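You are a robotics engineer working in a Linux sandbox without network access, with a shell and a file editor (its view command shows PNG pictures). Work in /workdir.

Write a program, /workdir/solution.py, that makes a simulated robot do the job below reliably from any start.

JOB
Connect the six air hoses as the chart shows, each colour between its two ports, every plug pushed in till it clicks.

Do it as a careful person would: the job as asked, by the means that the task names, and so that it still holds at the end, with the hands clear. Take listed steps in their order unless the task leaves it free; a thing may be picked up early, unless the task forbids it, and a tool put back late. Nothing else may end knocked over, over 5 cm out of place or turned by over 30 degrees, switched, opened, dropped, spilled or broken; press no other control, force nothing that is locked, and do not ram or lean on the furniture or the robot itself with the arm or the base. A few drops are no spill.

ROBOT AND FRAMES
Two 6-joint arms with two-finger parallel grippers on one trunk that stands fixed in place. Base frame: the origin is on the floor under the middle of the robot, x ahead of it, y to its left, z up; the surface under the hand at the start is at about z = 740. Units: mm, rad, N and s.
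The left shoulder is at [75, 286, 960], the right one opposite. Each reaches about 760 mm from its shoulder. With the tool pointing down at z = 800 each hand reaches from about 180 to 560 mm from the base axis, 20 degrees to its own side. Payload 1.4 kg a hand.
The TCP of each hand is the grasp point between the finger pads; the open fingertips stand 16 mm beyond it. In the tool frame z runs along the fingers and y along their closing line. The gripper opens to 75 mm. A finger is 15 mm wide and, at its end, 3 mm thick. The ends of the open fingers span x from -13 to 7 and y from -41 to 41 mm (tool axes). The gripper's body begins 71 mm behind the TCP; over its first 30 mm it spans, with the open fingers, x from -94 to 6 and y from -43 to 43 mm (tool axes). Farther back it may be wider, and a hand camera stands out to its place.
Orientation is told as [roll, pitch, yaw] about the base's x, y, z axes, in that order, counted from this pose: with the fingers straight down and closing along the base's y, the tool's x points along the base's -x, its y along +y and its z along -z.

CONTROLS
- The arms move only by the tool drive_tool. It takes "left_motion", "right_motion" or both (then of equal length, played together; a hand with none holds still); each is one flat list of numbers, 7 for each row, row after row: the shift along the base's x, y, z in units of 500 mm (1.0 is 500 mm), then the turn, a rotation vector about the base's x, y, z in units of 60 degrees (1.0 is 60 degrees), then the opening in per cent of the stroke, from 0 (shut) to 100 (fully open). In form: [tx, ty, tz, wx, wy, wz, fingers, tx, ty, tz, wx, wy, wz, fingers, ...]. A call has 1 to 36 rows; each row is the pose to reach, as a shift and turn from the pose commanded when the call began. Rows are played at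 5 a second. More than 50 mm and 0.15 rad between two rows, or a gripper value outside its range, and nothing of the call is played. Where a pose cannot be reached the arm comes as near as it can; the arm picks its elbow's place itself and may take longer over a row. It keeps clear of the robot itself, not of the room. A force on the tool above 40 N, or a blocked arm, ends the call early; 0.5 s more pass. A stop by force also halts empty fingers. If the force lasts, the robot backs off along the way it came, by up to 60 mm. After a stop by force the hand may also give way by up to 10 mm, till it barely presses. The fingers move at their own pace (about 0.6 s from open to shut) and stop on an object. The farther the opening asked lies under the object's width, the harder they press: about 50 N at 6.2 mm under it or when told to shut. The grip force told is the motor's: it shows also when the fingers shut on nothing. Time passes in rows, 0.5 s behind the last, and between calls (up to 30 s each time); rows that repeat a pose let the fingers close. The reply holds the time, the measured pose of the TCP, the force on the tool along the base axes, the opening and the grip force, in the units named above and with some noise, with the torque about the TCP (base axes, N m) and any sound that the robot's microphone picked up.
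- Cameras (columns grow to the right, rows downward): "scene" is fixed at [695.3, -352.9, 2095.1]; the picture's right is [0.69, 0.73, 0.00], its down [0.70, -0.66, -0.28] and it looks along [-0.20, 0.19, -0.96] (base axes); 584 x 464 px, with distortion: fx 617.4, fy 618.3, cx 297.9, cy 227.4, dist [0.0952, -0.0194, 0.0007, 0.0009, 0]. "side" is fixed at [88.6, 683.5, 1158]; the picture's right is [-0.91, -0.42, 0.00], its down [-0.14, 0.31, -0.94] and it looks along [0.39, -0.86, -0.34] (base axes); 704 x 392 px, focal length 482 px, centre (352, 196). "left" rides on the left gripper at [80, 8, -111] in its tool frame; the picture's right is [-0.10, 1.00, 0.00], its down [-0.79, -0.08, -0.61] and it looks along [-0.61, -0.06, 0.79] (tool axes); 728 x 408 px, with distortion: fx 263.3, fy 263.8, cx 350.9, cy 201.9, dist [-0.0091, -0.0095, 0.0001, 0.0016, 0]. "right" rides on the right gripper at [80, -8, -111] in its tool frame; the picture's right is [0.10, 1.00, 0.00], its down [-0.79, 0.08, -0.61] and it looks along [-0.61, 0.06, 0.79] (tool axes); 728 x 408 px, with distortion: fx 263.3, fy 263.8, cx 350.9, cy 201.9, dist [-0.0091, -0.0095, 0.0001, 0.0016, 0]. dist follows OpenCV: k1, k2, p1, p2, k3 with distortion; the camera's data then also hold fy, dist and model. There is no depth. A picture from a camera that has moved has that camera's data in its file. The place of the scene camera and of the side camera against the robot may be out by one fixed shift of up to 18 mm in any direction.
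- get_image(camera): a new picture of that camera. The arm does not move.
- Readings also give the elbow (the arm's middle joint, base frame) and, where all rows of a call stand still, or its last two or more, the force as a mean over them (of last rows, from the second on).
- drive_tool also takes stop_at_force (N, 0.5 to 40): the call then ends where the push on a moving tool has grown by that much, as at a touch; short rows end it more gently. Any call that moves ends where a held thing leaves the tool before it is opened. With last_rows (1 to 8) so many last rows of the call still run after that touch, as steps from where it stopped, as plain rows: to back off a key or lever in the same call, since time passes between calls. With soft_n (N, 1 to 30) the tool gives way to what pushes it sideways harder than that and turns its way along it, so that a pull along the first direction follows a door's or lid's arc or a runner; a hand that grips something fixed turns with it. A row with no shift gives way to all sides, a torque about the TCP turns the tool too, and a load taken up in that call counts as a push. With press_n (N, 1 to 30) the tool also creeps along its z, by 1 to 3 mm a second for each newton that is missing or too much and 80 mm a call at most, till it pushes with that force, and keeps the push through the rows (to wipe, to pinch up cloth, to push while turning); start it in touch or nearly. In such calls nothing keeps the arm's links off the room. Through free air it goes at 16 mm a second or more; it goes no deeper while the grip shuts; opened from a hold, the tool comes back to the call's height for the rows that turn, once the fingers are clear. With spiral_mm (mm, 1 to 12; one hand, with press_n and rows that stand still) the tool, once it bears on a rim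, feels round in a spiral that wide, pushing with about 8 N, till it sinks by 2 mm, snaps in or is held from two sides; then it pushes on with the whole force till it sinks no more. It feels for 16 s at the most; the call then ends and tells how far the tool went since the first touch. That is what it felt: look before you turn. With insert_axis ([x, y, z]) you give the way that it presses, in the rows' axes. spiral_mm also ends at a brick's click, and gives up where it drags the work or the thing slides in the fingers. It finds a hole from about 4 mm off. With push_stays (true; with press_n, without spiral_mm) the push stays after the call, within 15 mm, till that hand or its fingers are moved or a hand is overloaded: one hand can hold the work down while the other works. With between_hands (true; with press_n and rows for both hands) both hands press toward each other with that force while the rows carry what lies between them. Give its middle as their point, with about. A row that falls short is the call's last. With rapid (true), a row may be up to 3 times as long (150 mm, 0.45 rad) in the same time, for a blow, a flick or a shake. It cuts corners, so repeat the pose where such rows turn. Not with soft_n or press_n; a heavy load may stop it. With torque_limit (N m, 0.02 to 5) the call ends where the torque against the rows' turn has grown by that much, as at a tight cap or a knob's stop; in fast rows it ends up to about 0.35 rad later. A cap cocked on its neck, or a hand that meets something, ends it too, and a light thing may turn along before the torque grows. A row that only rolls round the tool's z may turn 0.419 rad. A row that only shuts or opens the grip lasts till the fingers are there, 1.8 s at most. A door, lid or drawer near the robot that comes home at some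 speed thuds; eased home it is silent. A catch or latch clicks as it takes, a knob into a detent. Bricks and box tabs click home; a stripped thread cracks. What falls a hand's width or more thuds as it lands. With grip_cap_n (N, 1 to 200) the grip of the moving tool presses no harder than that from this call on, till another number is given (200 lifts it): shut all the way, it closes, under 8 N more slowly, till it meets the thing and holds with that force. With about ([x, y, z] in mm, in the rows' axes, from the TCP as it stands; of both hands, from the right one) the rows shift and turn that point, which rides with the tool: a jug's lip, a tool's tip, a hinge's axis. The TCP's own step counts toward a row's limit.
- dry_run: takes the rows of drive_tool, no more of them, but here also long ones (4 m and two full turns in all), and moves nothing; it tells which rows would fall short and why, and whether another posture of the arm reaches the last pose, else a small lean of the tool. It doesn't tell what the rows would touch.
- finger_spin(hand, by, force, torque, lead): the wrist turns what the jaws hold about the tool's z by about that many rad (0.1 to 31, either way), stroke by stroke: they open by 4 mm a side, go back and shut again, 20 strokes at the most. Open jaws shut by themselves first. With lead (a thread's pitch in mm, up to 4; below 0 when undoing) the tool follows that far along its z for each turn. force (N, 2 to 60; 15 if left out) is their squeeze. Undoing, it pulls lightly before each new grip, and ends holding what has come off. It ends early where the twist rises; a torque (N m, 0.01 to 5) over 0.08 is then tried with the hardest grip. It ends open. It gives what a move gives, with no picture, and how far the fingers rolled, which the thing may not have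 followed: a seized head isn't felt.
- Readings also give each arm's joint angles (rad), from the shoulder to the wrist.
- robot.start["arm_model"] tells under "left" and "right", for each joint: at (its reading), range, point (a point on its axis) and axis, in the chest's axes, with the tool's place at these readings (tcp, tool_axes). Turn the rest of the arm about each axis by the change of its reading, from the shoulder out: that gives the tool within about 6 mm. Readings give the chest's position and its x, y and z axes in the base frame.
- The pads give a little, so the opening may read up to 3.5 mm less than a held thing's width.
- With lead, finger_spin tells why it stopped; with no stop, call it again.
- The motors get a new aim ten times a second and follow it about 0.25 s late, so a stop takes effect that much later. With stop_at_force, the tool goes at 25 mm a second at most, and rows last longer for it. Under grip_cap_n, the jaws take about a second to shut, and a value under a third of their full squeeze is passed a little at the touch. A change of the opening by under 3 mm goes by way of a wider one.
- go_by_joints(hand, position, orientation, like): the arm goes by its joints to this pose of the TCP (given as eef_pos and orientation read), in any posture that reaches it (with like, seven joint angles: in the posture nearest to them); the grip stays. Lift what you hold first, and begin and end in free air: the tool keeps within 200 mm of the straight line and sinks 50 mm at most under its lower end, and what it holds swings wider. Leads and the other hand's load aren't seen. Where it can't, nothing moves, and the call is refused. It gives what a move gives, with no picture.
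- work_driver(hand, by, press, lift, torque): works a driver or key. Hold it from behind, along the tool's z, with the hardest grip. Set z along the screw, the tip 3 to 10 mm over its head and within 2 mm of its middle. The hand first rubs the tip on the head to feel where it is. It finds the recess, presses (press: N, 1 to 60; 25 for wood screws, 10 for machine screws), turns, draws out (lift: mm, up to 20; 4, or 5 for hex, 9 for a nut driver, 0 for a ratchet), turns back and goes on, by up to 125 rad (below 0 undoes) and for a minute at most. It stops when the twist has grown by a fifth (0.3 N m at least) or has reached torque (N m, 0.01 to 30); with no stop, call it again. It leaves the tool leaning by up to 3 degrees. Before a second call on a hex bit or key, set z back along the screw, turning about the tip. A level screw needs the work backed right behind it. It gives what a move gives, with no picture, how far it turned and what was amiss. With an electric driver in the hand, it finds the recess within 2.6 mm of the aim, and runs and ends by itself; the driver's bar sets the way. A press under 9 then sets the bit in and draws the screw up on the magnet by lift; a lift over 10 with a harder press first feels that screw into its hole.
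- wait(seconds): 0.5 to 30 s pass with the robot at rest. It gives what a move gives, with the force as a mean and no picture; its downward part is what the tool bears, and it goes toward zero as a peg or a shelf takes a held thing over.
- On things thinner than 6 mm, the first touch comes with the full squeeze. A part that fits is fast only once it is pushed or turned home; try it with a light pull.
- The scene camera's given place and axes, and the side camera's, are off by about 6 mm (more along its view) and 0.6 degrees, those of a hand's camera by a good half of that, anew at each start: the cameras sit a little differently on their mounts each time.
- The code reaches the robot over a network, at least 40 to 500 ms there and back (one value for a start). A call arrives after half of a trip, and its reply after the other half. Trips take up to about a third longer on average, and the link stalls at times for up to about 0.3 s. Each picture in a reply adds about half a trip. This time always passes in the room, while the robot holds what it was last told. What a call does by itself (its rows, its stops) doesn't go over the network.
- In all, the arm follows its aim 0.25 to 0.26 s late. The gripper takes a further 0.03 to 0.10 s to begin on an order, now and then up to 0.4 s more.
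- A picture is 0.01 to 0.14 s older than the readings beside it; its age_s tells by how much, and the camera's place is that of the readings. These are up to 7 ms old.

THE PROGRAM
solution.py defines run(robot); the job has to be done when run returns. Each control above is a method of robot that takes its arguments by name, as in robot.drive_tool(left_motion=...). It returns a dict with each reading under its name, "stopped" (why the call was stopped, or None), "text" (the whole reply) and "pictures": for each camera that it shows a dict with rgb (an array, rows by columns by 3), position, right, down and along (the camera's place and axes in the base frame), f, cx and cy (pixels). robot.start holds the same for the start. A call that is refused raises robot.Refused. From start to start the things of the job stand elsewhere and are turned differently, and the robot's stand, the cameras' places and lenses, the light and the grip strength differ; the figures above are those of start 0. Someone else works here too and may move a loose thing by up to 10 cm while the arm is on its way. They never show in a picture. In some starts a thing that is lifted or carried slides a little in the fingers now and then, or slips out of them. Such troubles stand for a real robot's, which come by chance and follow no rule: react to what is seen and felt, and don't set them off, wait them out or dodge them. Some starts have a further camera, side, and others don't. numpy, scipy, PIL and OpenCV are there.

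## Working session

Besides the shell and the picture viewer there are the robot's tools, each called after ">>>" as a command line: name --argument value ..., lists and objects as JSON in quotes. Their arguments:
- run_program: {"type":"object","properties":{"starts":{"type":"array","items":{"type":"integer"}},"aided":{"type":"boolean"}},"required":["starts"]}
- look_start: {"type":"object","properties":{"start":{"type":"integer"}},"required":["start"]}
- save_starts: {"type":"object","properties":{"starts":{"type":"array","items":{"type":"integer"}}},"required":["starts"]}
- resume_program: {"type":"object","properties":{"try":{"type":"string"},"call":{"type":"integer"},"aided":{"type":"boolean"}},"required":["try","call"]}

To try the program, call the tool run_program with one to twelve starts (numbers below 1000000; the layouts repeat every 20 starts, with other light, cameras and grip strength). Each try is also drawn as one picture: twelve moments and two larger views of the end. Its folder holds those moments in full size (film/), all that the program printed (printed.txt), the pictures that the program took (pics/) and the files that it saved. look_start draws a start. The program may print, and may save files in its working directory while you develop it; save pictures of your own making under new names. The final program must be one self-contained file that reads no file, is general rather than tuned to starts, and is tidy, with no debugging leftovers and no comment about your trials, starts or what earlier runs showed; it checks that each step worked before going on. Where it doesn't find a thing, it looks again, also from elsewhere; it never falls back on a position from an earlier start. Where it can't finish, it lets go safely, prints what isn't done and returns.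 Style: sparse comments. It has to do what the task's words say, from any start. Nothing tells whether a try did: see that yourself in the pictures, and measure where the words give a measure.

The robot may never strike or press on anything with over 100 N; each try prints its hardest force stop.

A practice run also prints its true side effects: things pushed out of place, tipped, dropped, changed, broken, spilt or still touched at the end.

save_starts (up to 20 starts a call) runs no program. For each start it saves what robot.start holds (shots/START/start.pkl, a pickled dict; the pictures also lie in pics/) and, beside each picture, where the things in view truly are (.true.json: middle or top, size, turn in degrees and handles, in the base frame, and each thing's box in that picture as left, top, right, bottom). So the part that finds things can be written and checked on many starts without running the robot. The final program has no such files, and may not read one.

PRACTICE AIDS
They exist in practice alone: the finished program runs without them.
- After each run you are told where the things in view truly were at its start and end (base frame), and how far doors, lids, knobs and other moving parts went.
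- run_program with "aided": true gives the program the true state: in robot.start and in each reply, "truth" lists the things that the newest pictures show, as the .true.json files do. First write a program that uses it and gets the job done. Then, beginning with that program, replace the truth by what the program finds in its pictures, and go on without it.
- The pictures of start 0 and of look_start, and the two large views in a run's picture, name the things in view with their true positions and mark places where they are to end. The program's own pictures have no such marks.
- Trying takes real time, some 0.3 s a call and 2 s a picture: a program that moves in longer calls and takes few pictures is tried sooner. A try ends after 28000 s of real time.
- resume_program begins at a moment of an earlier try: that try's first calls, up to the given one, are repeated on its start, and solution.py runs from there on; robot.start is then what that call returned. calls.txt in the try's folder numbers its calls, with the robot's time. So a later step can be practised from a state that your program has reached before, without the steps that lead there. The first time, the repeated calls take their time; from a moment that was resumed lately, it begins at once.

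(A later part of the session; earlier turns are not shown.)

View /workdir/v/a.png

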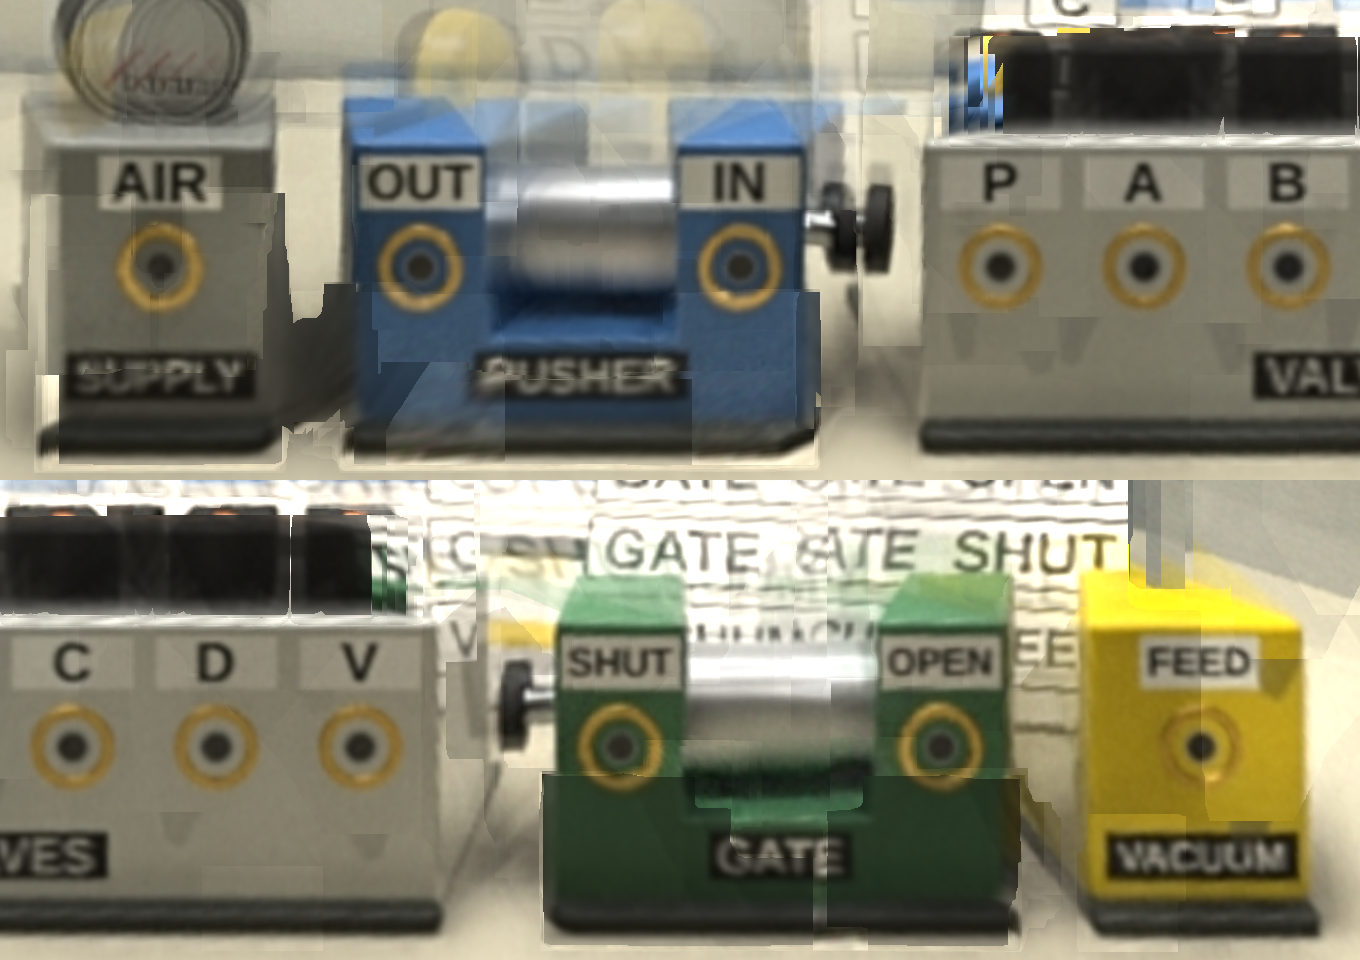

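```bash
cd /workdir; mkdir -p src; cat > src/a_geom.py <<'EOF'
"""Connects six air hoses. Places are in the rack frame: the origin is on the table under the
middle of the valve block's face, with x into the face, y to the left and z up (mm)."""
import cv2
import numpy as np
from scipy import ndimage
from scipy.optimize import least_squares
from scipy.spatial.transform import Rotation

PORTS = {'AIR': 300, 'OUT': 235, 'IN': 155, 'P': 90, 'A': 54, 'B': 18, 'C': -18, 'D': -54, 'V': -90,
         'SHUT': -155, 'OPEN': -235, 'FEED': -300}
CHART = [('red', 'P', 'AIR'), ('blue', 'A', 'OUT'), ('black', 'B', 'IN'),
         ('blue', 'C', 'OPEN'), ('black', 'D', 'SHUT'), ('yellow', 'V', 'FEED')]
PORT_Z = 43.5
DOWN = np.diag([-1., 1., -1.])
EX, EY, EZ = np.eye(3)


def rot(vector):
    return Rotation.from_rotvec(vector).as_matrix()


def turn_of(matrix):
    return Rotation.from_matrix(matrix).as_rotvec()


def unit(vector):
    return vector / np.linalg.norm(vector, axis=-1, keepdims=True)


def skew(v):
    return np.array([[0, -v[2], v[1]], [v[2], 0, -v[0]], [-v[1], v[0], 0]])


def peak(score):
    """Value, column and row of a map's maximum, to a fraction of a cell; None at the rim."""
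    _, value, _, (u, v) = cv2.minMaxLoc(score)
    if not (0 < u < score.shape[1] - 1 and 0 < v < score.shape[0] - 1):
        return None
    return value, u + vertex(*score[v, u - 1:u + 2]), v + vertex(*score[v - 1:v + 2, u])


def vertex(a, b, c):
    return float((a - c) / (2 * min(a - 2 * b + c, -1e-9)))


class View:
    """A picture with its camera's place p and axes R (columns: right, down, along)."""

    def __init__(self, picture):
        self.rgb = picture['rgb'].astype(np.float32)
        self.p = np.array(picture['position'], float)
        u, _, vt = np.linalg.svd(np.array([picture[k] for k in ('right', 'down', 'along')], float).T)
        self.R = u @ vt
        self.K = np.array([[picture['f'], 0, picture['cx']], [0, picture.get('fy', picture['f']), picture['cy']],
                           [0, 0, 1.]])
        self.dist = np.array(picture.get('dist', np.zeros(5)), float)

    def pixels(self, q):
        depth = np.maximum(q[..., 2], 1e-3)
        x, y = q[..., 0] / depth, q[..., 1] / depth
        k1, k2, p1, p2, k3 = self.dist
        r2 = np.minimum(x * x + y * y, 3.2)
        gain = 1 + r2 * (k1 + r2 * (k2 + r2 * k3))
        far = np.where(r2 < 3.2, 1., 0.)
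        u = x * gain + far * (2 * p1 * x * y + p2 * (r2 + 2 * x * x))
        v = y * gain + far * (p1 * (r2 + 2 * y * y) + 2 * p2 * x * y)
        return np.stack([self.K[0, 0] * u + self.K[0, 2], self.K[1, 1] * v + self.K[1, 2]], -1)

    def project(self, points):
        return self.pixels((np.asarray(points, float) - self.p) @ self.R)

    def rays(self, uv):
        flat = cv2.undistortPoints(np.asarray(uv, float).reshape(-1, 1, 2), self.K, self.dist).reshape(-1, 2)
        return np.c_[flat, np.ones(len(flat))] @ self.R.T

    def inside(self, uv, margin=0):
        h, w = self.rgb.shape[:2]
        return (uv[..., 0] > margin) & (uv[..., 0] < w - 1 - margin) & (uv[..., 1] > margin) & (uv[..., 1] < h - 1 - margin)

    def sample(self, uv, image=None):
        image = self.rgb if image is None else image
        grid = np.clip(uv, -50, 2000).astype(np.float32)
        grid = grid.reshape(-1, grid.shape[-2], 2)
        out = cv2.remap(image, grid[..., 0], grid[..., 1], cv2.INTER_LINEAR)
        return out.reshape(uv.shape[:-1] + image.shape[2:])

    def grid(self, corner, across, down, width, height):
        u, v = np.meshgrid(np.arange(width), np.arange(height))
        return self.project(np.asarray(corner, float) + u[..., None] * across + v[..., None] * down)

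    def face(self, y, z, half_w, half_h, scale, x=0.):
        """The upright plane at x round (y, z), seen square on, with scale cells to the mm."""
        return self.sample(self.grid([x, y + half_w, z + half_h], -EY / scale, -EZ / scale,
                                     int(2 * half_w * scale) + 1, int(2 * half_h * scale) + 1))
EOF
cat > src/b_rack.py <<'EOF'


GREY, BLUE, GREEN, YELLOW = (105, 103, 92), (35, 75, 120), (40, 85, 45), (165, 142, 20)
BLOCKS = [('SUPPLY', 300, 50, 47, GREY), ('PUSHER', 195, 112, 53, BLUE), ('VALVES', 0, 220, 53, GREY),
          ('GATE', -195, 112, 34.5, GREEN), ('VACUUM', -300, 50, 47.5, YELLOW)]
LETTERING = {'AIR': (23, 9), 'OUT': (26, 8.6), 'IN': (12.3, 9), 'P': (7.7, 9), 'A': (9.2, 9), 'B': (8.3, 9),
             'C': (9, 9.2), 'D': (8.5, 9), 'V': (9, 9), 'SHUT': (25.5, 7), 'OPEN': (25.7, 7), 'FEED': (25.5, 7.4)}
LABEL_Z, PLATE_Z = PORT_Z + 21, PORT_Z - 27.2
DOT_X, DOT_Z, FOOT_X = 19.3, 97.3, -5.


def paint_rack():
    """The rack's front at 4 cells to the mm, from y = 340 and z = 90."""
    y, z = np.meshgrid(340 - np.arange(2721) / 4, 90 - np.arange(361) / 4)
    front = np.zeros(y.shape + (3,), np.float32) + 90

    def box(yc, zc, w, h):
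        return (abs(y - yc) <= w / 2) & (abs(z - zc) <= h / 2)

    def write(text, yc, zc, w, h, colour):
        ink = np.zeros((140, 110 * len(text)), np.uint8)
        cv2.putText(ink, text, (10, 115), cv2.FONT_HERSHEY_SIMPLEX, 4, 255, 16)
        left, top, cols, rows = cv2.boundingRect(ink)
        area = box(yc, zc, w, h)
        ink = cv2.resize(ink[top:top + rows, left:left + cols], (area.any(0).sum(), area.any(1).sum()),
                         interpolation=cv2.INTER_AREA).reshape(-1, 1) / 255
        front[area] = front[area] * (1 - ink) + ink * colour

    for name, yc, width, plate, colour in BLOCKS:
        front[box(yc, 40, width, 68)] = colour
        front[box(yc, PLATE_Z, plate, 11.5)] = 28
        write(name, yc, PLATE_Z, plate - 5, 7.3, 105)
    for name, yc in PORTS.items():
        front[box(yc, LABEL_Z, 30, 13.2)] = (120, 117, 106) if len(name) == 1 else (135, 132, 120)
        write(name, yc, LABEL_Z, *LETTERING[name], 25)
        radius = np.hypot(y - yc, z - PORT_Z)
        front[(radius > 7.7) & (radius < 10.5)] = (140, 112, 50)
        front[radius < 4] = 42
    return cv2.GaussianBlur(front, (0, 0), 2.6)


class Rack:
    """Finds where a hand camera stands from the rings, labels, valve dots and feet of the rack."""

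    def __init__(self):
        front = paint_rack()
        spots = [(name, y, PORT_Z, 12, 12) for name, y in PORTS.items()]
        spots += [(None, y, LABEL_Z, *((8, 6) if len(name) == 1 else (15, 8))) for name, y in PORTS.items()]
        spots += [(None, y, PLATE_Z, int(plate / 2) + 2, 8) for _, y, _, plate, _ in BLOCKS]
        self.marks = []
        for port, y, z, w, h in spots:
            patch = cv2.getRectSubPix(front, (8 * w + 1, 8 * h + 1), ((340 - y) * 4., (90 - z) * 4.))
            self.marks.append((port, y, z, w, h, {1: patch[::4, ::4].copy(), 2: patch[::2, ::2].copy()}))
        self.filled = set()

    def visible(self):
        return [m for m in self.marks if m[0] not in self.filled]

    def vote(self, view, reach):
        """Shifts and rolls the camera to where most marks match; reach is how far off it may be."""
        side, up = int(reach) + 8, int(min(reach, 45)) + 8
        scales = np.arange(.84, 1.2, .04) if reach > 60 else np.arange(.96, 1.05, .04) if reach > 15 else [1.]
        rolls = np.arange(-.09, .1, .03) if reach > 60 else [-.03, 0., .03] if reach > 15 else [0.]
        pad_w, pad_h = (110, 55) if reach > 60 else (25, 15) if reach > 15 else (0, 0)
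        maps = []
        for _, y, z, w, h, patch in self.visible():
            if abs(y - view.p[1]) < 300 + reach:
                seen = view.face(y, z, w + side + pad_w, h + up + pad_h, 1)
                score = cv2.matchTemplate(seen + np.random.rand(*seen.shape).astype(np.float32), patch[1],
                                          cv2.TM_CCOEFF_NORMED)
                score = np.clip(score - .45, 0, 1)
                maps.append((y - view.p[1], z - PORT_Z, cv2.GaussianBlur(cv2.dilate(score, np.ones((5, 7))), (0, 0), 1.5)))
        best = (0, 0, 0, 1, 0)
        for scale in scales:
            for roll in rolls:
                total = np.zeros((2 * up + 1, 2 * side + 1), np.float32)
                for y, z, score in maps:
                    u = int(np.clip(round(pad_w - (scale - 1) * y + roll * z), 0, 2 * pad_w))
                    v = int(np.clip(round(pad_h - (scale - 1) * z - roll * y), 0, 2 * pad_h))
                    total += score[v:v + 2 * up + 1, u:u + 2 * side + 1]
                _, value, _, (u, v) = cv2.minMaxLoc(total)
                best = max(best, (value, side - u, up - v, scale, roll))
        value, dy, dz, scale, roll = best
        if value > .5:
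            seen = np.array([0, view.p[1] + dy, PORT_Z + dz])
            back = rot(-roll * EX)
            view.p = np.array([0, view.p[1], PORT_Z]) + back @ (view.p - seen) / scale
            view.R = back @ view.R

    def measure(self, view, reach):
        """Marks found within reach of where they should show: points, pixels and weights."""
        found = []
        for port, y, z, w, h, patch in self.visible():
            corners = view.project([[0, y + w, z], [0, y - w, z]])
            if not view.inside(corners, 2).all() or np.linalg.norm(corners[0] - corners[1]) < .9 * w:
                continue
            hit = peak(cv2.matchTemplate(view.face(y, z, w + reach, h + reach, 2), patch[2], cv2.TM_CCOEFF_NORMED))
            if hit and hit[0] > .62:
                weight = (5 if port else 2.5) * min(1, .3 + (hit[0] - .62) * 3.5)
                found.append(([0, y, z], view.project([0, y + reach - hit[1] / 2, z + reach - hit[2] / 2]),
                              np.eye(2) * weight))
        if reach > 4:
            return found
        orange = cv2.GaussianBlur(view.rgb[..., 0] - 1.3 * view.rgb[..., 1], (0, 0), 1)
        for name, y in PORTS.items():
            uv = view.project([DOT_X, y, DOT_Z])
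            if len(name) == 1 and view.inside(uv, 7):
                u, v = np.round(uv).astype(int)
                hit = peak(orange[v - 5:v + 6, u - 5:u + 6].copy())
                if hit and hit[0] > 12:
                    found.append(([DOT_X, y, DOT_Z], [u - 5 + hit[1], v - 5 + hit[2]], np.eye(2) * 2.5))
        for y in (300, 225, 165, 80, 27, -27, -80, -165, -225, -300):
            ends = view.project([[FOOT_X, y + 12, 0], [FOOT_X, y - 12, 0]])
            if not view.inside(ends, 6).all():
                continue
            strip = np.median(view.face(y, 0, 12, 5, 2, FOOT_X).sum(2), 1)
            slope = ndimage.gaussian_filter1d(strip, 1, order=1)
            k = 3 + np.argmax(slope[3:-3])
            if strip[-3] > 1.8 * strip[2:6].min() + 10 and slope[k] >= slope[k - 1:k + 2].max():
                along = unit(ends[0] - ends[1])
                found.append(([FOOT_X, y, 0], view.project([FOOT_X, y, 5 - (k + vertex(*slope[k - 1:k + 2])) / 2]),
                              np.array([[along[1], -along[0]], [0, 0]]) * 2.5))
        return found

    def locate(self, view, spread, reach):
        """Corrects the view's pose, given its covariance (shift, turn); gives what the picture alone tells."""
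        p0, R0 = view.p.copy(), view.R.copy()
        prior = np.linalg.cholesky(np.linalg.inv(spread)).T
        self.vote(view, reach)
        change = np.r_[view.p - p0, turn_of(view.R @ R0.T)]
        for window in (9, 6, 3, 3) if reach > 15 else (5, 3):
            found = self.measure(view, window)
            if len(found) < 2:
                break
            points, seen, weights = (np.array(a, float) for a in zip(*found))

            def misses(d):
                return np.einsum('nij,nj->ni', weights, view.pixels((points - p0 - d[:3]) @ rot(d[3:]) @ R0) - seen)

            for soft in (6, 2):
                gain = 1 / np.sqrt(1 + (misses(change) ** 2).sum(1, keepdims=True) / (soft * window / 2) ** 2)
                change = least_squares(lambda d: np.r_[(misses(d) * gain).ravel(), prior @ d], change, method='lm').x
            good = np.linalg.norm(misses(change), axis=1) < 3.5
            view.p, view.R = p0 + change[:3], rot(change[3:]) @ R0
        else:
            if good.sum() >= 4 and good.mean() > .5:
                fit = least_squares(lambda d: np.r_[misses(d)[good].ravel(), prior @ d], change, method='lm')
                view.p, view.R = p0 + fit.x[:3], rot(fit.x[3:]) @ R0
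                view.marks = points[good], seen[good], weights[good]
                slopes = fit.jac[:-6]
                return slopes.T @ slopes, -slopes.T @ fit.fun[:-6]
        view.p, view.R, view.marks = p0, R0, None
        return None
EOF
cat > dev.py <<'EOF'
import glob, pickle, time, json, sys
for f in sorted(glob.glob('/workdir/src/*.py')): exec(compile(open(f).read(), f, 'exec'))
np.set_printoptions(precision=2,suppress=True,linewidth=180)
def save(name, im, k=1):
    im=np.clip(im,0,255).astype(np.uint8)
    if k!=1: im=cv2.resize(im,None,fx=k,fy=k,interpolation=cv2.INTER_CUBIC if k>1 else cv2.INTER_AREA)
    cv2.imwrite('/workdir/v/'+name+'.png', im[:,:,::-1] if im.ndim==3 else im)
def tile(ims,n):
    h=max(i.shape[0] for i in ims); w=max(i.shape[1] for i in ims)
    ims=[np.pad(i,((0,h-i.shape[0]),(0,w-i.shape[1]),(0,0))) for i in ims]
    while len(ims)%n: ims.append(np.zeros_like(ims[0]))
    return np.vstack([np.hstack(ims[i:i+n]) for i in range(0,len(ims),n)])
EOF
cat > m3.py <<'EOF'
exec(open('dev.py').read())
L=pickle.load(open('runs/002_start0/log.pkl','rb'))
H=[l for l in L if l[1] in('left','right')]
t=time.time(); rack=Rack(); print(time.time()-t)
org=np.array([539.1,-100.1,740]); V=[]
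for i,l in enumerate(H):
    v=View(l[2]['pictures'][l[1]]); p0,R0=v.p-org,v.R.copy(); v.p=v.p-[555,0,740]
    t=time.time(); r=rack.locate(v,np.diag([40,120,10,.06,.06,.06])**2,170)
    if r is None: print(i,'fail'); continue
    sd=np.sqrt(np.diag(np.linalg.inv(r[0])))
    print(i,l[1],len(v.marks[0]),v.p-p0,turn_of(v.R@R0.T)*57.3,sd[:3],sd[3:]*57.3,'%.2f s'%(time.time()-t)); V.append((v,l))
pickle.dump([(v.p,v.R,v.marks) for v,l in V],open('m3.pkl','wb'))
res={}
for v,l in V:
    P,U,W=v.marks
    for p,u,w in zip(P,U,W):
        d=v.rays(u)[0]; q=v.p+d*(p[0]-v.p[0])/d[0]; res.setdefault(tuple(p),[]).append((q-p)[1:])
for k in sorted(res,key=lambda k:(k[2],k[1])): print(np.array(k),len(res[k]),np.mean(res[k],0),np.std(res[k],0),end=' | ')
EOF
python3 m3.py
```

```text
0.23713207244873047
0 left 27 [-0.7  -0.94 -0.62] [1.41 2.07 0.51] [0.99 0.39 0.96] [0.07 0.2  0.1 ] 0.66 s
1 left 15 [-1.76 -2.16 -2.18] [1.32 1.88 0.37] [1.35 0.41 1.07] [0.11 0.28 0.18] 0.63 s
2 left 33 [-0.67  0.23 -2.94] [1.92 1.42 0.34] [0.64 0.38 0.84] [0.05 0.19 0.07] 0.79 s
3 left 27 [-1.86 -0.68 -2.58] [1.86 1.44 0.38] [0.43 0.28 0.58] [0.04 0.16 0.07] 0.79 s
4 left 35 [-0.34  1.32 -4.85] [2.38 0.86 0.3 ] [0.57 0.32 0.9 ] [0.04 0.21 0.05] 0.81 s
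5 left 26 [-0.76  1.21 -4.29] [2.28 1.02 0.28] [0.32 0.26 0.66] [0.03 0.19 0.05] 0.79 s
6 left 41 [ 0.17  1.9  -6.78] [2.58 0.27 0.18] [0.58 0.19 0.94] [0.02 0.22 0.03] 0.83 s
7 left 29 [-1.28  1.97 -8.76] [2.59 0.02 0.29] [0.33 0.19 0.78] [0.02 0.22 0.03] 0.78 s
8 left 32 [-1.93  1.56 -8.9 ] [ 2.6  -0.07  0.21] [0.31 0.2  0.74] [0.02 0.21 0.03] 0.76 s
9 right 35 [1.   3.69 3.44] [ 0.21  2.28 -0.28] [0.59 0.31 0.81] [0.04 0.18 0.05] 0.58 s
10 right 29 [-0.4   2.06  2.51] [ 0.22  2.19 -0.49] [0.46 0.21 0.58] [0.04 0.15 0.06] 0.59 s
11 right 40 [0.75 1.63 2.94] [-0.12  2.32 -0.17] [0.56 0.24 0.87] [0.03 0.21 0.04] 0.70 s
12 right 28 [-0.37  1.79  2.52] [-0.12  2.25 -0.2 ] [0.31 0.22 0.63] [0.03 0.18 0.04] 0.68 s
13 right 39 [-0.25  0.04  0.4 ] [-0.64  1.79 -0.18] [0.63 0.21 1.  ] [0.02 0.24 0.03] 0.75 s
14 right 32 [-1.21  0.51 -0.18] [-0.61  1.56 -0.2 ] [0.34 0.17 0.75] [0.02 0.21 0.03] 0.75 s
15 right 39 [-0.39 -0.96 -0.72] [-1.03  1.62 -0.15] [0.63 0.2  0.99] [0.02 0.24 0.03] 0.83 s
16 right 32 [-0.97 -1.17 -1.46] [-0.93  1.26 -0.19] [0.39 0.15 0.85] [0.02 0.24 0.02] 0.82 s
17 right 32 [-1.33 -1.49 -2.73] [-0.94  0.95 -0.23] [0.35 0.16 0.8 ] [0.02 0.23 0.03] 0.85 s
[  -5. -300.    0.] 8 [-0.02  0.04] [0.02 0.12] | [  -5. -225.    0.] 13 [0.01 0.02] [0.05 0.13] | [  -5. -165.    0.] 13 [0.01 0.03] [0.04 0.15] | [ -5. -80.   0.] 15 [-0.    0.07] [0.04 0.17] | [ -5. -27.   0.] 17 [-0.01  0.02] [0.04 0.16] | [-5. 27.  0.] 18 [-0.02  0.  ] [0.05 0.14] | [-5. 80.  0.] 18 [-0.02  0.05] [0.05 0.19] | [ -5. 165.   0.] 17 [-0. -0.] [0.05 0.19] | [ -5. 225.   0.] 15 [-0.01  0.06] [0.04 0.14] | [ -5. 300.   0.] 14 [-0.  0.] [0.04 0.12] | [   0.  -300.    16.3] 8 [ 0.07 -0.08] [0.06 0.07] | [   0.  -195.    16.3] 8 [-0.21  0.19] [0.22 0.11] | [ 0.   0.  16.3] 17 [-0.02 -0.16] [0.31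 0.13] | [  0.  300.   16.3] 14 [-0.13 -0.07] [0.19 0.12] | [   0.  -300.    43.5] 7 [-0.06 -0.14] [0.04 0.08] | [   0.  -235.    43.5] 9 [-0.07  0.05] [0.08 0.11] | [   0.  -155.    43.5] 13 [-0.1  -0.14] [0.16 0.13] | [  0.  -90.   43.5] 14 [-0.05 -0.06] [0.06 0.1 ] | [  0.  -54.   43.5] 16 [ 0.03 -0.07] [0.2  0.11] | [  0.  -18.   43.5] 16 [-0.05 -0.02] [0.06 0.07] | [ 0.  18.  43.5] 13 [-0.06  0.02] [0.07 0.06] | [ 0.  54.  43.5] 16 [-0.05  0.01] [0.07 0.04] | [ 0.  90.  43.5] 15 [-0.04 -0.02] [0.05 0.1 ] | [  0.  155.   43.5] 16 [ 0.04 -0.09] [0.12 0.12] | [  0.  235.   43.5] 14 [ 0.05 -0.09] [0.14 0.09] | [  0.  300.   43.5] 13 [ 0.04 -0.14] [0.12 0.13] | [   0.  -300.    64.5] 7 [0.28 0.2 ] [0.07 0.09] | [   0.  -235.    64.5] 8 [0.17 0.09] [0.12 0.13] | [   0.  -155.    64.5] 9 [0.15 0.11] [0.16 0.1 ] | [  0.  -90.   64.5] 13 [0.23 0.29] [0.23 0.1 ] | [  0.  -54.   64.5] 12 [0.1  0.26] [0.25 0.11] | [  0.  -18.   64.5] 14 [0.07 0.29] [0.33 0.09] | [ 0.  18.  64.5] 13 [0.25 0.26] [0.33 0.09] | [ 0.  54.  64.5] 16 [0.25 0.24] [0.29 0.09] | [ 0.  90.  64.5] 14 [-0.19  0.2 ] [0.33 0.11] | [  0.  155.   64.5] 15 [-0.02  0.16] [0.28 0.09] | [  0.  235.   64.5] 14 [-0.17  0.19] [0.2  0.09] | [  0.  300.   64.5] 12 [0.17 0.14] [0.13 0.08] | [ 19.3 -90.   97.3] 11 [-0.1  -0.23] [0.31 0.18] | [ 19.3 -54.   97.3] 11 [ 0.22 -0.05] [0.23 0.13] | [ 19.3 -18.   97.3] 11 [-0.43 -0.18] [0.66 0.16] | [19.3 18.  97.3] 12 [-0.1  -0.09] [0.54 0.18] | [19.3 54.  97.3] 8 [ 0.22 -0.19] [0.76 0.29] | [19.3 90.  97.3] 14 [ 0.23 -0.1 ] [0.55 0.18] | 
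```

```bash
cd /workdir; cat > m4.py <<'EOF'
exec(open('dev.py').read())
L=pickle.load(open('runs/002_start0/log.pkl','rb'))
H=[l for l in L if l[1] in('left','right')]
M=pickle.load(open('m3.pkl','rb'))
org=np.array([539.1,-100.1,740]); ims=[]
T=[t for t in json.load(open('shots/0/pics/000_scene.true.json'))['things'] if 'plug' in t['name']]
for i,(l,m) in enumerate(zip(H,M)):
    v=View(l[2]['pictures'][l[1]]); v.p,v.R=m[:2]
    for t in T:
        c=np.array(t['centre'])-org; yaw=np.radians(t['yaw']+90); tl=np.radians(t['tilt'])
        a=np.array([np.cos(yaw)*np.sin(tl),np.sin(yaw)*np.sin(tl),np.cos(tl)]); a*=np.sign(a[0])
        if np.linalg.norm(c-v.p)>230 or not v.inside(v.project([c+25*a,c-25*a]),2).all(): continue
        b=unit(np.cross(a,c-v.p))
        im=v.sample(v.grid(c-35*a-15*b,a/6,b/6,421,181))*1.3
        im=np.ascontiguousarray(im)
        for x in (-23,0,23): cv2.line(im,(210+6*x,0),(210+6*x,30),(0,255,0)); cv2.line(im,(210+6*x,150),(210+6*x,180),(0,255,0))
        for y in (-7,0,7): cv2.line(im,(0,90+6*y),(20,90+6*y),(0,255,0)); cv2.line(im,(400,90+6*y),(420,90+6*y),(0,255,0))
        cv2.putText(im,'%d %.0f deg %.0f'%(i,np.degrees(np.arccos(a@unit(c-v.p))),np.linalg.norm(c-v.p)),(5,175),0,.5,(255,255,255))
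        ims.append(im)
print(len(ims)); save('a',tile(ims[:28],4))
EOF
python3 m4.py
```

```text
21
```

View /workdir/v/a.png

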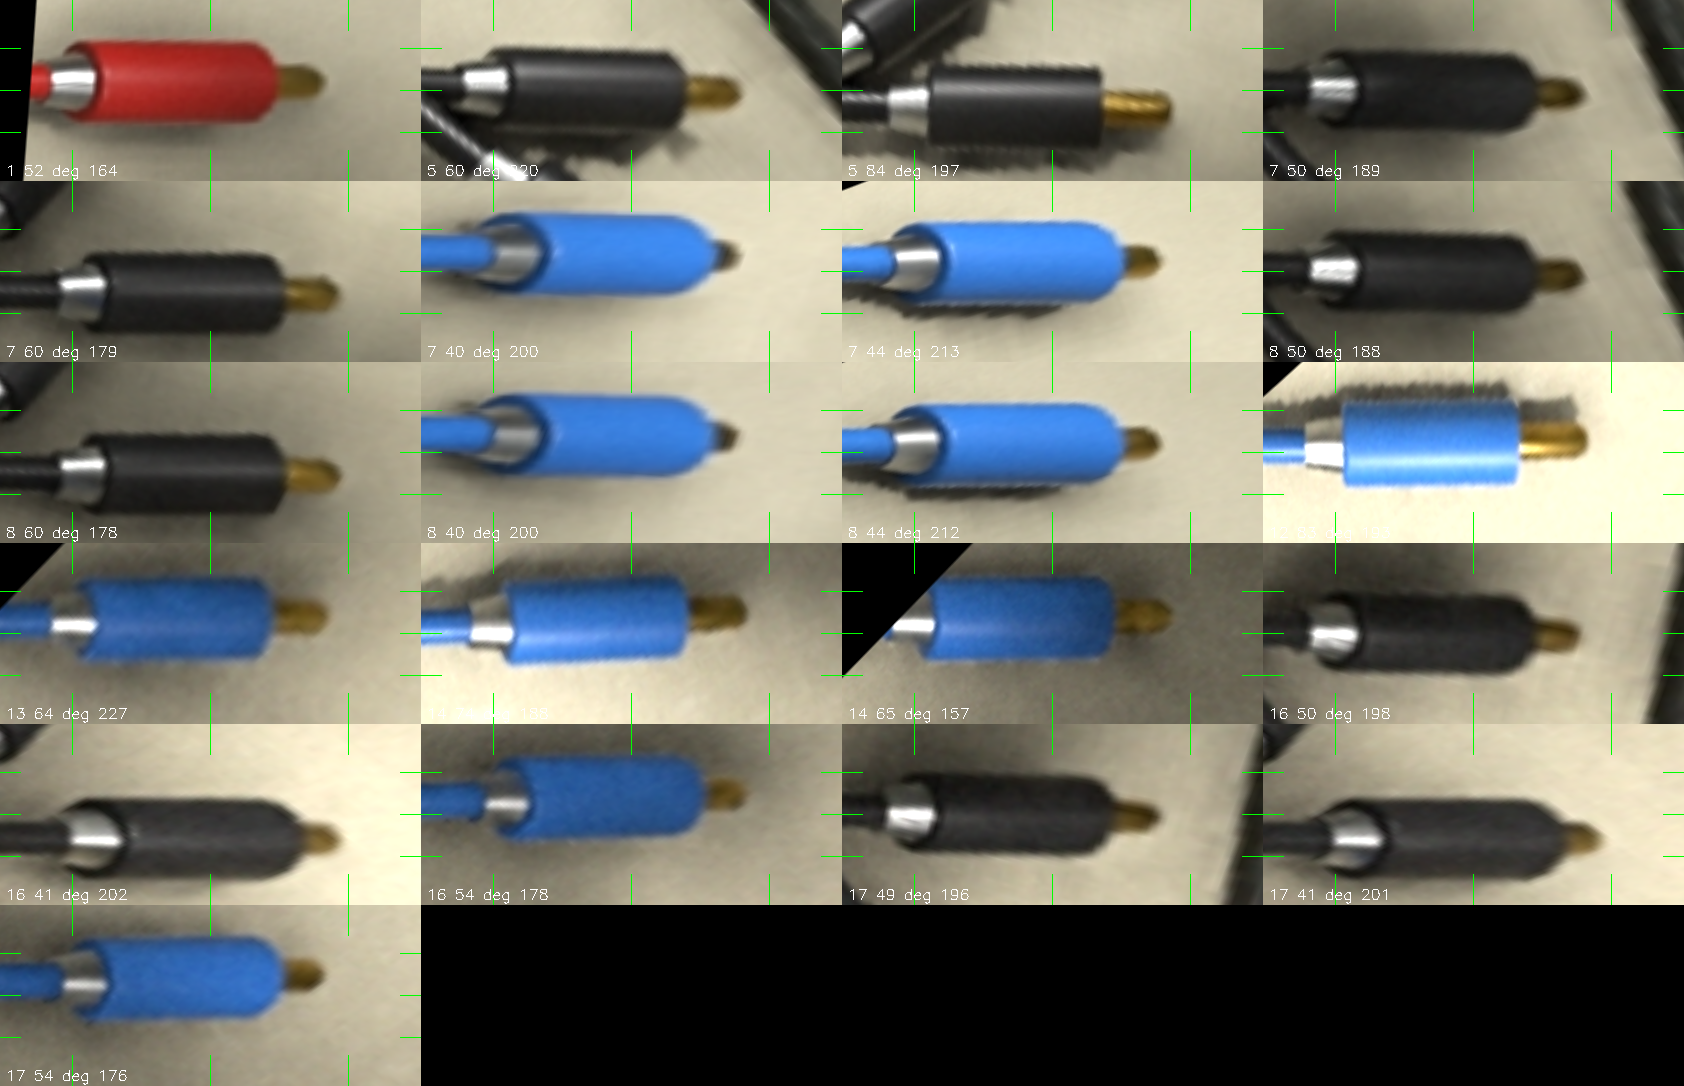

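```bash
cd /workdir; cat > m5.py <<'EOF'
exec(open('dev.py').read())
ims=[]
for h in('left','right'):
    acc=[];ms=[]
    for s in range(20):
        d=pickle.load(open(f'shots/{s}/start.pkl','rb'))
        v=View(d['pictures'][h]); T=Rotation.from_euler('xyz',d[h+'_orientation']).as_matrix()@DOWN
        v.p=T.T@(v.p-d[h+'_eef_pos']); v.R=T.T@v.R; ms.append(np.r_[v.p,v.R.ravel()])
        a=v.sample(v.grid([7,100,-70],-EY/4,EZ/4,801,381))
        b=v.sample(v.grid([20,37.5 if h=='right' else -37.5,-70],-EX/4,EZ/4,501,381))
        acc.append(np.hstack([a,b]))
    print(np.mean(ms,0),np.std(ms,0))
    for im in (np.mean(acc,0),acc[13]):
        im=np.ascontiguousarray(255*(im/255)**.6)
        for z in range(-70,30,10): cv2.line(im,(0,(z+70)*4),(1302,(z+70)*4),(0,160,0) if z else (255,0,0))
        for y in range(0,800,40): cv2.line(im,(y,0),(y,381),(0,160,0) if y!=400 else (255,0,0))
        for y in range(801,1302,40): cv2.line(im,(y,0),(y,381),(0,160,0) if y!=881 else (255,0,0))
        ims.append(im)
save('a',np.vstack(ims))
EOF
python3 m5.py
```

```text
[  80.03    7.61 -111.47   -0.1    -0.79   -0.61    1.     -0.08   -0.06    0.     -0.61    0.79] [1.15 0.83 0.19 0.   0.   0.   0.   0.   0.   0.   0.   0.  ]
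[  80.06   -7.94 -109.99    0.1    -0.79   -0.61    1.      0.08    0.06    0.     -0.61    0.79] [0.8  0.64 0.22 0.   0.   0.   0.   0.   0.   0.   0.   0.  ]
```

View /workdir/v/a.png

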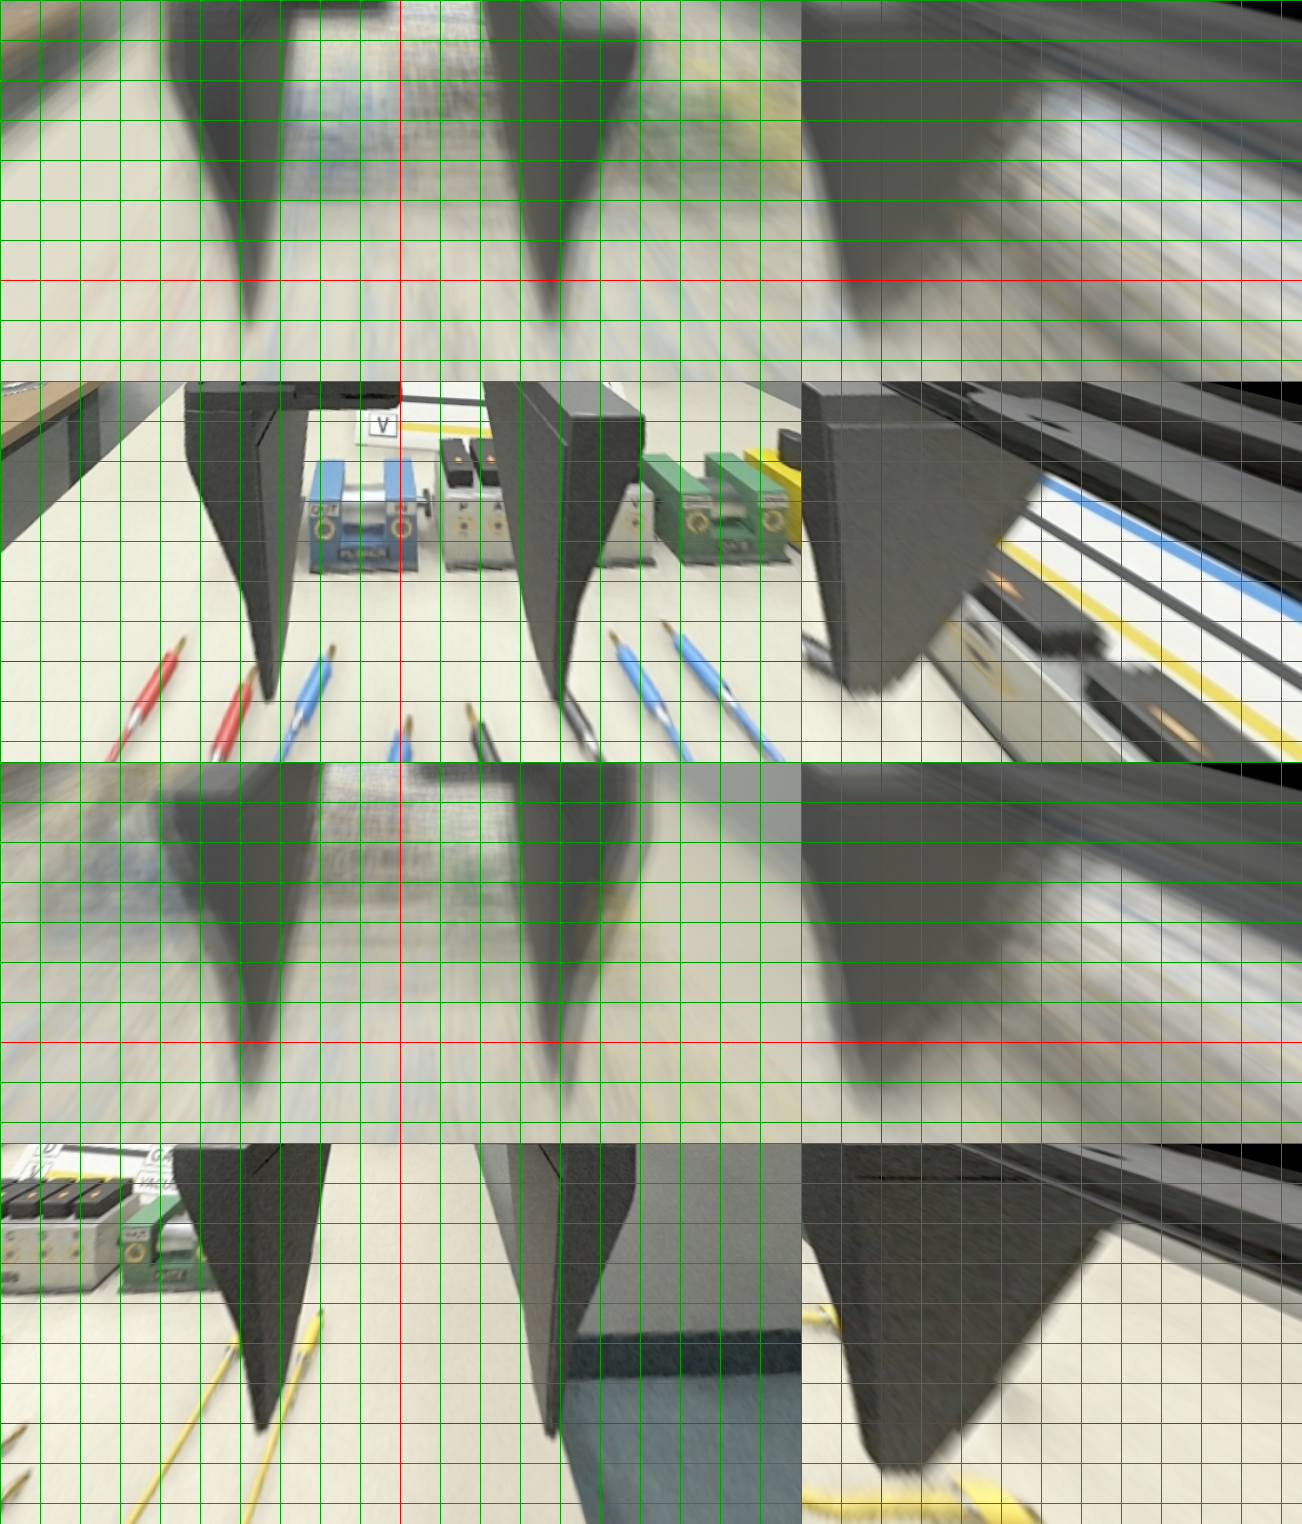

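```bash
cd /workdir; cat > m6.py <<'EOF'
exec(open('dev.py').read())
L=pickle.load(open('runs/002_start0/log.pkl','rb'))
H=[l for l in L if l[1] in('left','right')]
M=pickle.load(open('m3.pkl','rb'))
S=pickle.load(open('shots/0/start.pkl','rb'))
def fk(h,q):
    m=S['arm_model'][h]; R=np.eye(3); t=np.array(S['chest position']); out=[]
    for j in range(7):
        a=np.array(m['axis'][j]); p=np.array(m['point'][j])
        if not a.any(): continue
        a=R@a; p=R@p+t; out.append((a,p)); Q=rot(a*(q[j]-m['at'][j])); R=Q@R; t=Q@(t-p)+p
    return out,R@m['tcp']+t
for h in('left','right'):
    A=[];b=[]
    for l,m in zip(H,M):
        if l[1]!=h: continue
        v=View(l[2]['pictures'][h]); d=l[3]; T=Rotation.from_euler('xyz',d[h+'_orientation']).as_matrix()@DOWN
        ax,tcp=fk(h,d[h+'_joint angles'])
        print(T.T@(v.p-d[h+'_eef_pos']),tcp-d[h+'_eef_pos'],d[h+'_joint angles'])
        J=np.array([np.r_[np.cross(a,v.p-p),a] for a,p in ax]).T
        J=np.c_[J,np.r_[T,0*T],np.r_[0*T,T],np.r_[np.eye(3),0*T]]
        A.append(J); b.append(np.r_[m[0]+[535.5,-98.5,740]-v.p,turn_of(m[1]@v.R.T)])
    A=np.array(A);b=np.array(b); w=np.r_[1,1,1,300,300,300]
    pr=np.r_[[.03]*6,[3.]*3,[.006]*3,[2,2,1]]
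    x=np.linalg.lstsq(np.r_[(A*w[:,None]).reshape(-1,15),np.diag(1/pr)],np.r_[(b*w).ravel(),np.zeros(15)],rcond=None)[0]
    print(x[:6]*57.3,x[6:9],x[9:12]*57.3,x[12:]); print((b-A@x)*[1,1,1,57.3,57.3,57.3])
EOF
python3 m6.py
```

```text
[  81.47    8.56 -111.88] [-0.02 -0.69 -0.24] [0.154, 0.168, 0.0, 2.089, 0.372, 1.651, 0.133]
[  81.27    8.76 -112.26] [-0.16 -0.14 -0.08] [0.134, 0.415, 0.0, 2.028, 0.182, 1.642, 0.124]
[  81.45    8.08 -112.36] [-0.36 -0.5  -0.31] [0.407, 0.264, 0.0, 1.965, 0.424, 1.765, 0.356]
[  81.12    8.61 -112.12] [ 0.25 -0.09 -0.09] [0.368, 0.496, 0.0, 1.901, 0.253, 1.756, 0.328]
[  81.52    8.   -112.28] [ 0.09 -0.26  0.18] [0.613, 0.429, 0.0, 1.733, 0.538, 1.859, 0.546]
[  81.41    8.61 -112.14] [-0.25 -0.28 -0.17] [0.564, 0.635, 0.0, 1.662, 0.393, 1.845, 0.506]
[  81.47    8.01 -112.51] [-0.5  -0.6  -0.09] [0.777, 0.656, 0.0, 1.374, 0.716, 1.923, 0.703]
[  81.02    8.91 -112.47] [-0.19 -0.23 -0.66] [0.719, 0.833, 0.0, 1.312, 0.59, 1.911, 0.656]
[  81.22    8.38 -112.26] [ 0.21 -0.18 -0.31] [0.716, 0.836, 0.0, 1.309, 0.588, 1.904, 0.649]
[0.67 1.42 0.15 1.23 2.02 0.4 ] [-2.37  1.12 -2.56] [ 0.58 -0.54 -0.05] [0.43 0.52 0.37]
[[-0.39  0.07  0.83 -0.04  0.12  0.08]
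 [ 0.18 -0.82  0.18 -0.07 -0.11 -0.06]
 [-0.49  0.14 -0.01 -0.1   0.09 -0.05]
 [ 0.01 -0.74  1.08 -0.09  0.02 -0.01]
 [-0.28  0.48 -0.04  0.01  0.16 -0.  ]
 [ 0.91  0.17  1.13 -0.03  0.17 -0.03]
 [ 0.23  0.63  0.18  0.02  0.12 -0.03]
 [ 0.29  0.3  -1.42  0.07 -0.32  0.06]
 [-0.35 -0.11 -1.54  0.08 -0.42 -0.03]]
[  81.95   -7.68 -110.66] [ 0.11 -0.15 -0.  ] [-0.152, 0.166, 0.0, 2.086, 0.368, 1.499, -0.131]
[  81.88   -7.76 -110.81] [-0.07  0.2   0.11] [-0.14, 0.415, 0.0, 2.028, 0.18, 1.501, -0.127]
[  82.47   -7.96 -110.35] [ 0.15 -0.2   0.14] [0.12, 0.169, 0.0, 2.093, 0.354, 1.627, 0.096]
[  81.78   -7.95 -110.55] [0.2  0.11 0.15] [0.112, 0.417, 0.0, 2.032, 0.171, 1.625, 0.096]
[  81.93   -7.66 -110.81] [ 0.68 -0.71  0.14] [0.38, 0.26, 0.0, 1.986, 0.403, 1.754, 0.326]
[  81.91   -8.08 -110.34] [-0.01  0.15  0.24] [0.346, 0.49, 0.0, 1.916, 0.239, 1.745, 0.304]
[  82.07   -7.59 -110.58] [-0.35  0.39  0.12] [0.592, 0.417, 0.0, 1.756, 0.522, 1.848, 0.518]
[  81.93   -7.95 -110.02] [ 0.22 -0.35 -0.39] [0.545, 0.613, 0.0, 1.7, 0.372, 1.838, 0.483]
[  82.11   -7.68 -110.81] [-0.47 -0.32 -0.41] [0.546, 0.616, 0.0, 1.702, 0.365, 1.838, 0.482]
[0.68 1.02 0.16 0.95 1.04 0.79] [-3.32 -0.3  -3.99] [-0.59  0.05  0.04] [ 0.41 -0.16  0.57]
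[[-0.09  1.49  1.42 -0.15 -0.   -0.02]
 [-0.35 -0.71  1.08 -0.1  -0.1  -0.23]
 [ 0.35  0.54  1.15  0.1   0.26  0.1 ]
 [ 0.38  0.35  1.32  0.09  0.18  0.07]
 [-0.31 -0.06 -0.57  0.08  0.09  0.06]
 [-0.08  0.23 -0.59  0.04 -0.18  0.05]
 [-0.2  -0.39 -0.44  0.01  0.32  0.05]
 [ 0.36 -0.6  -0.76  0.05 -0.12  0.02]
 [ 0.04 -0.9  -2.02  0.03 -0.44 -0.02]]
```

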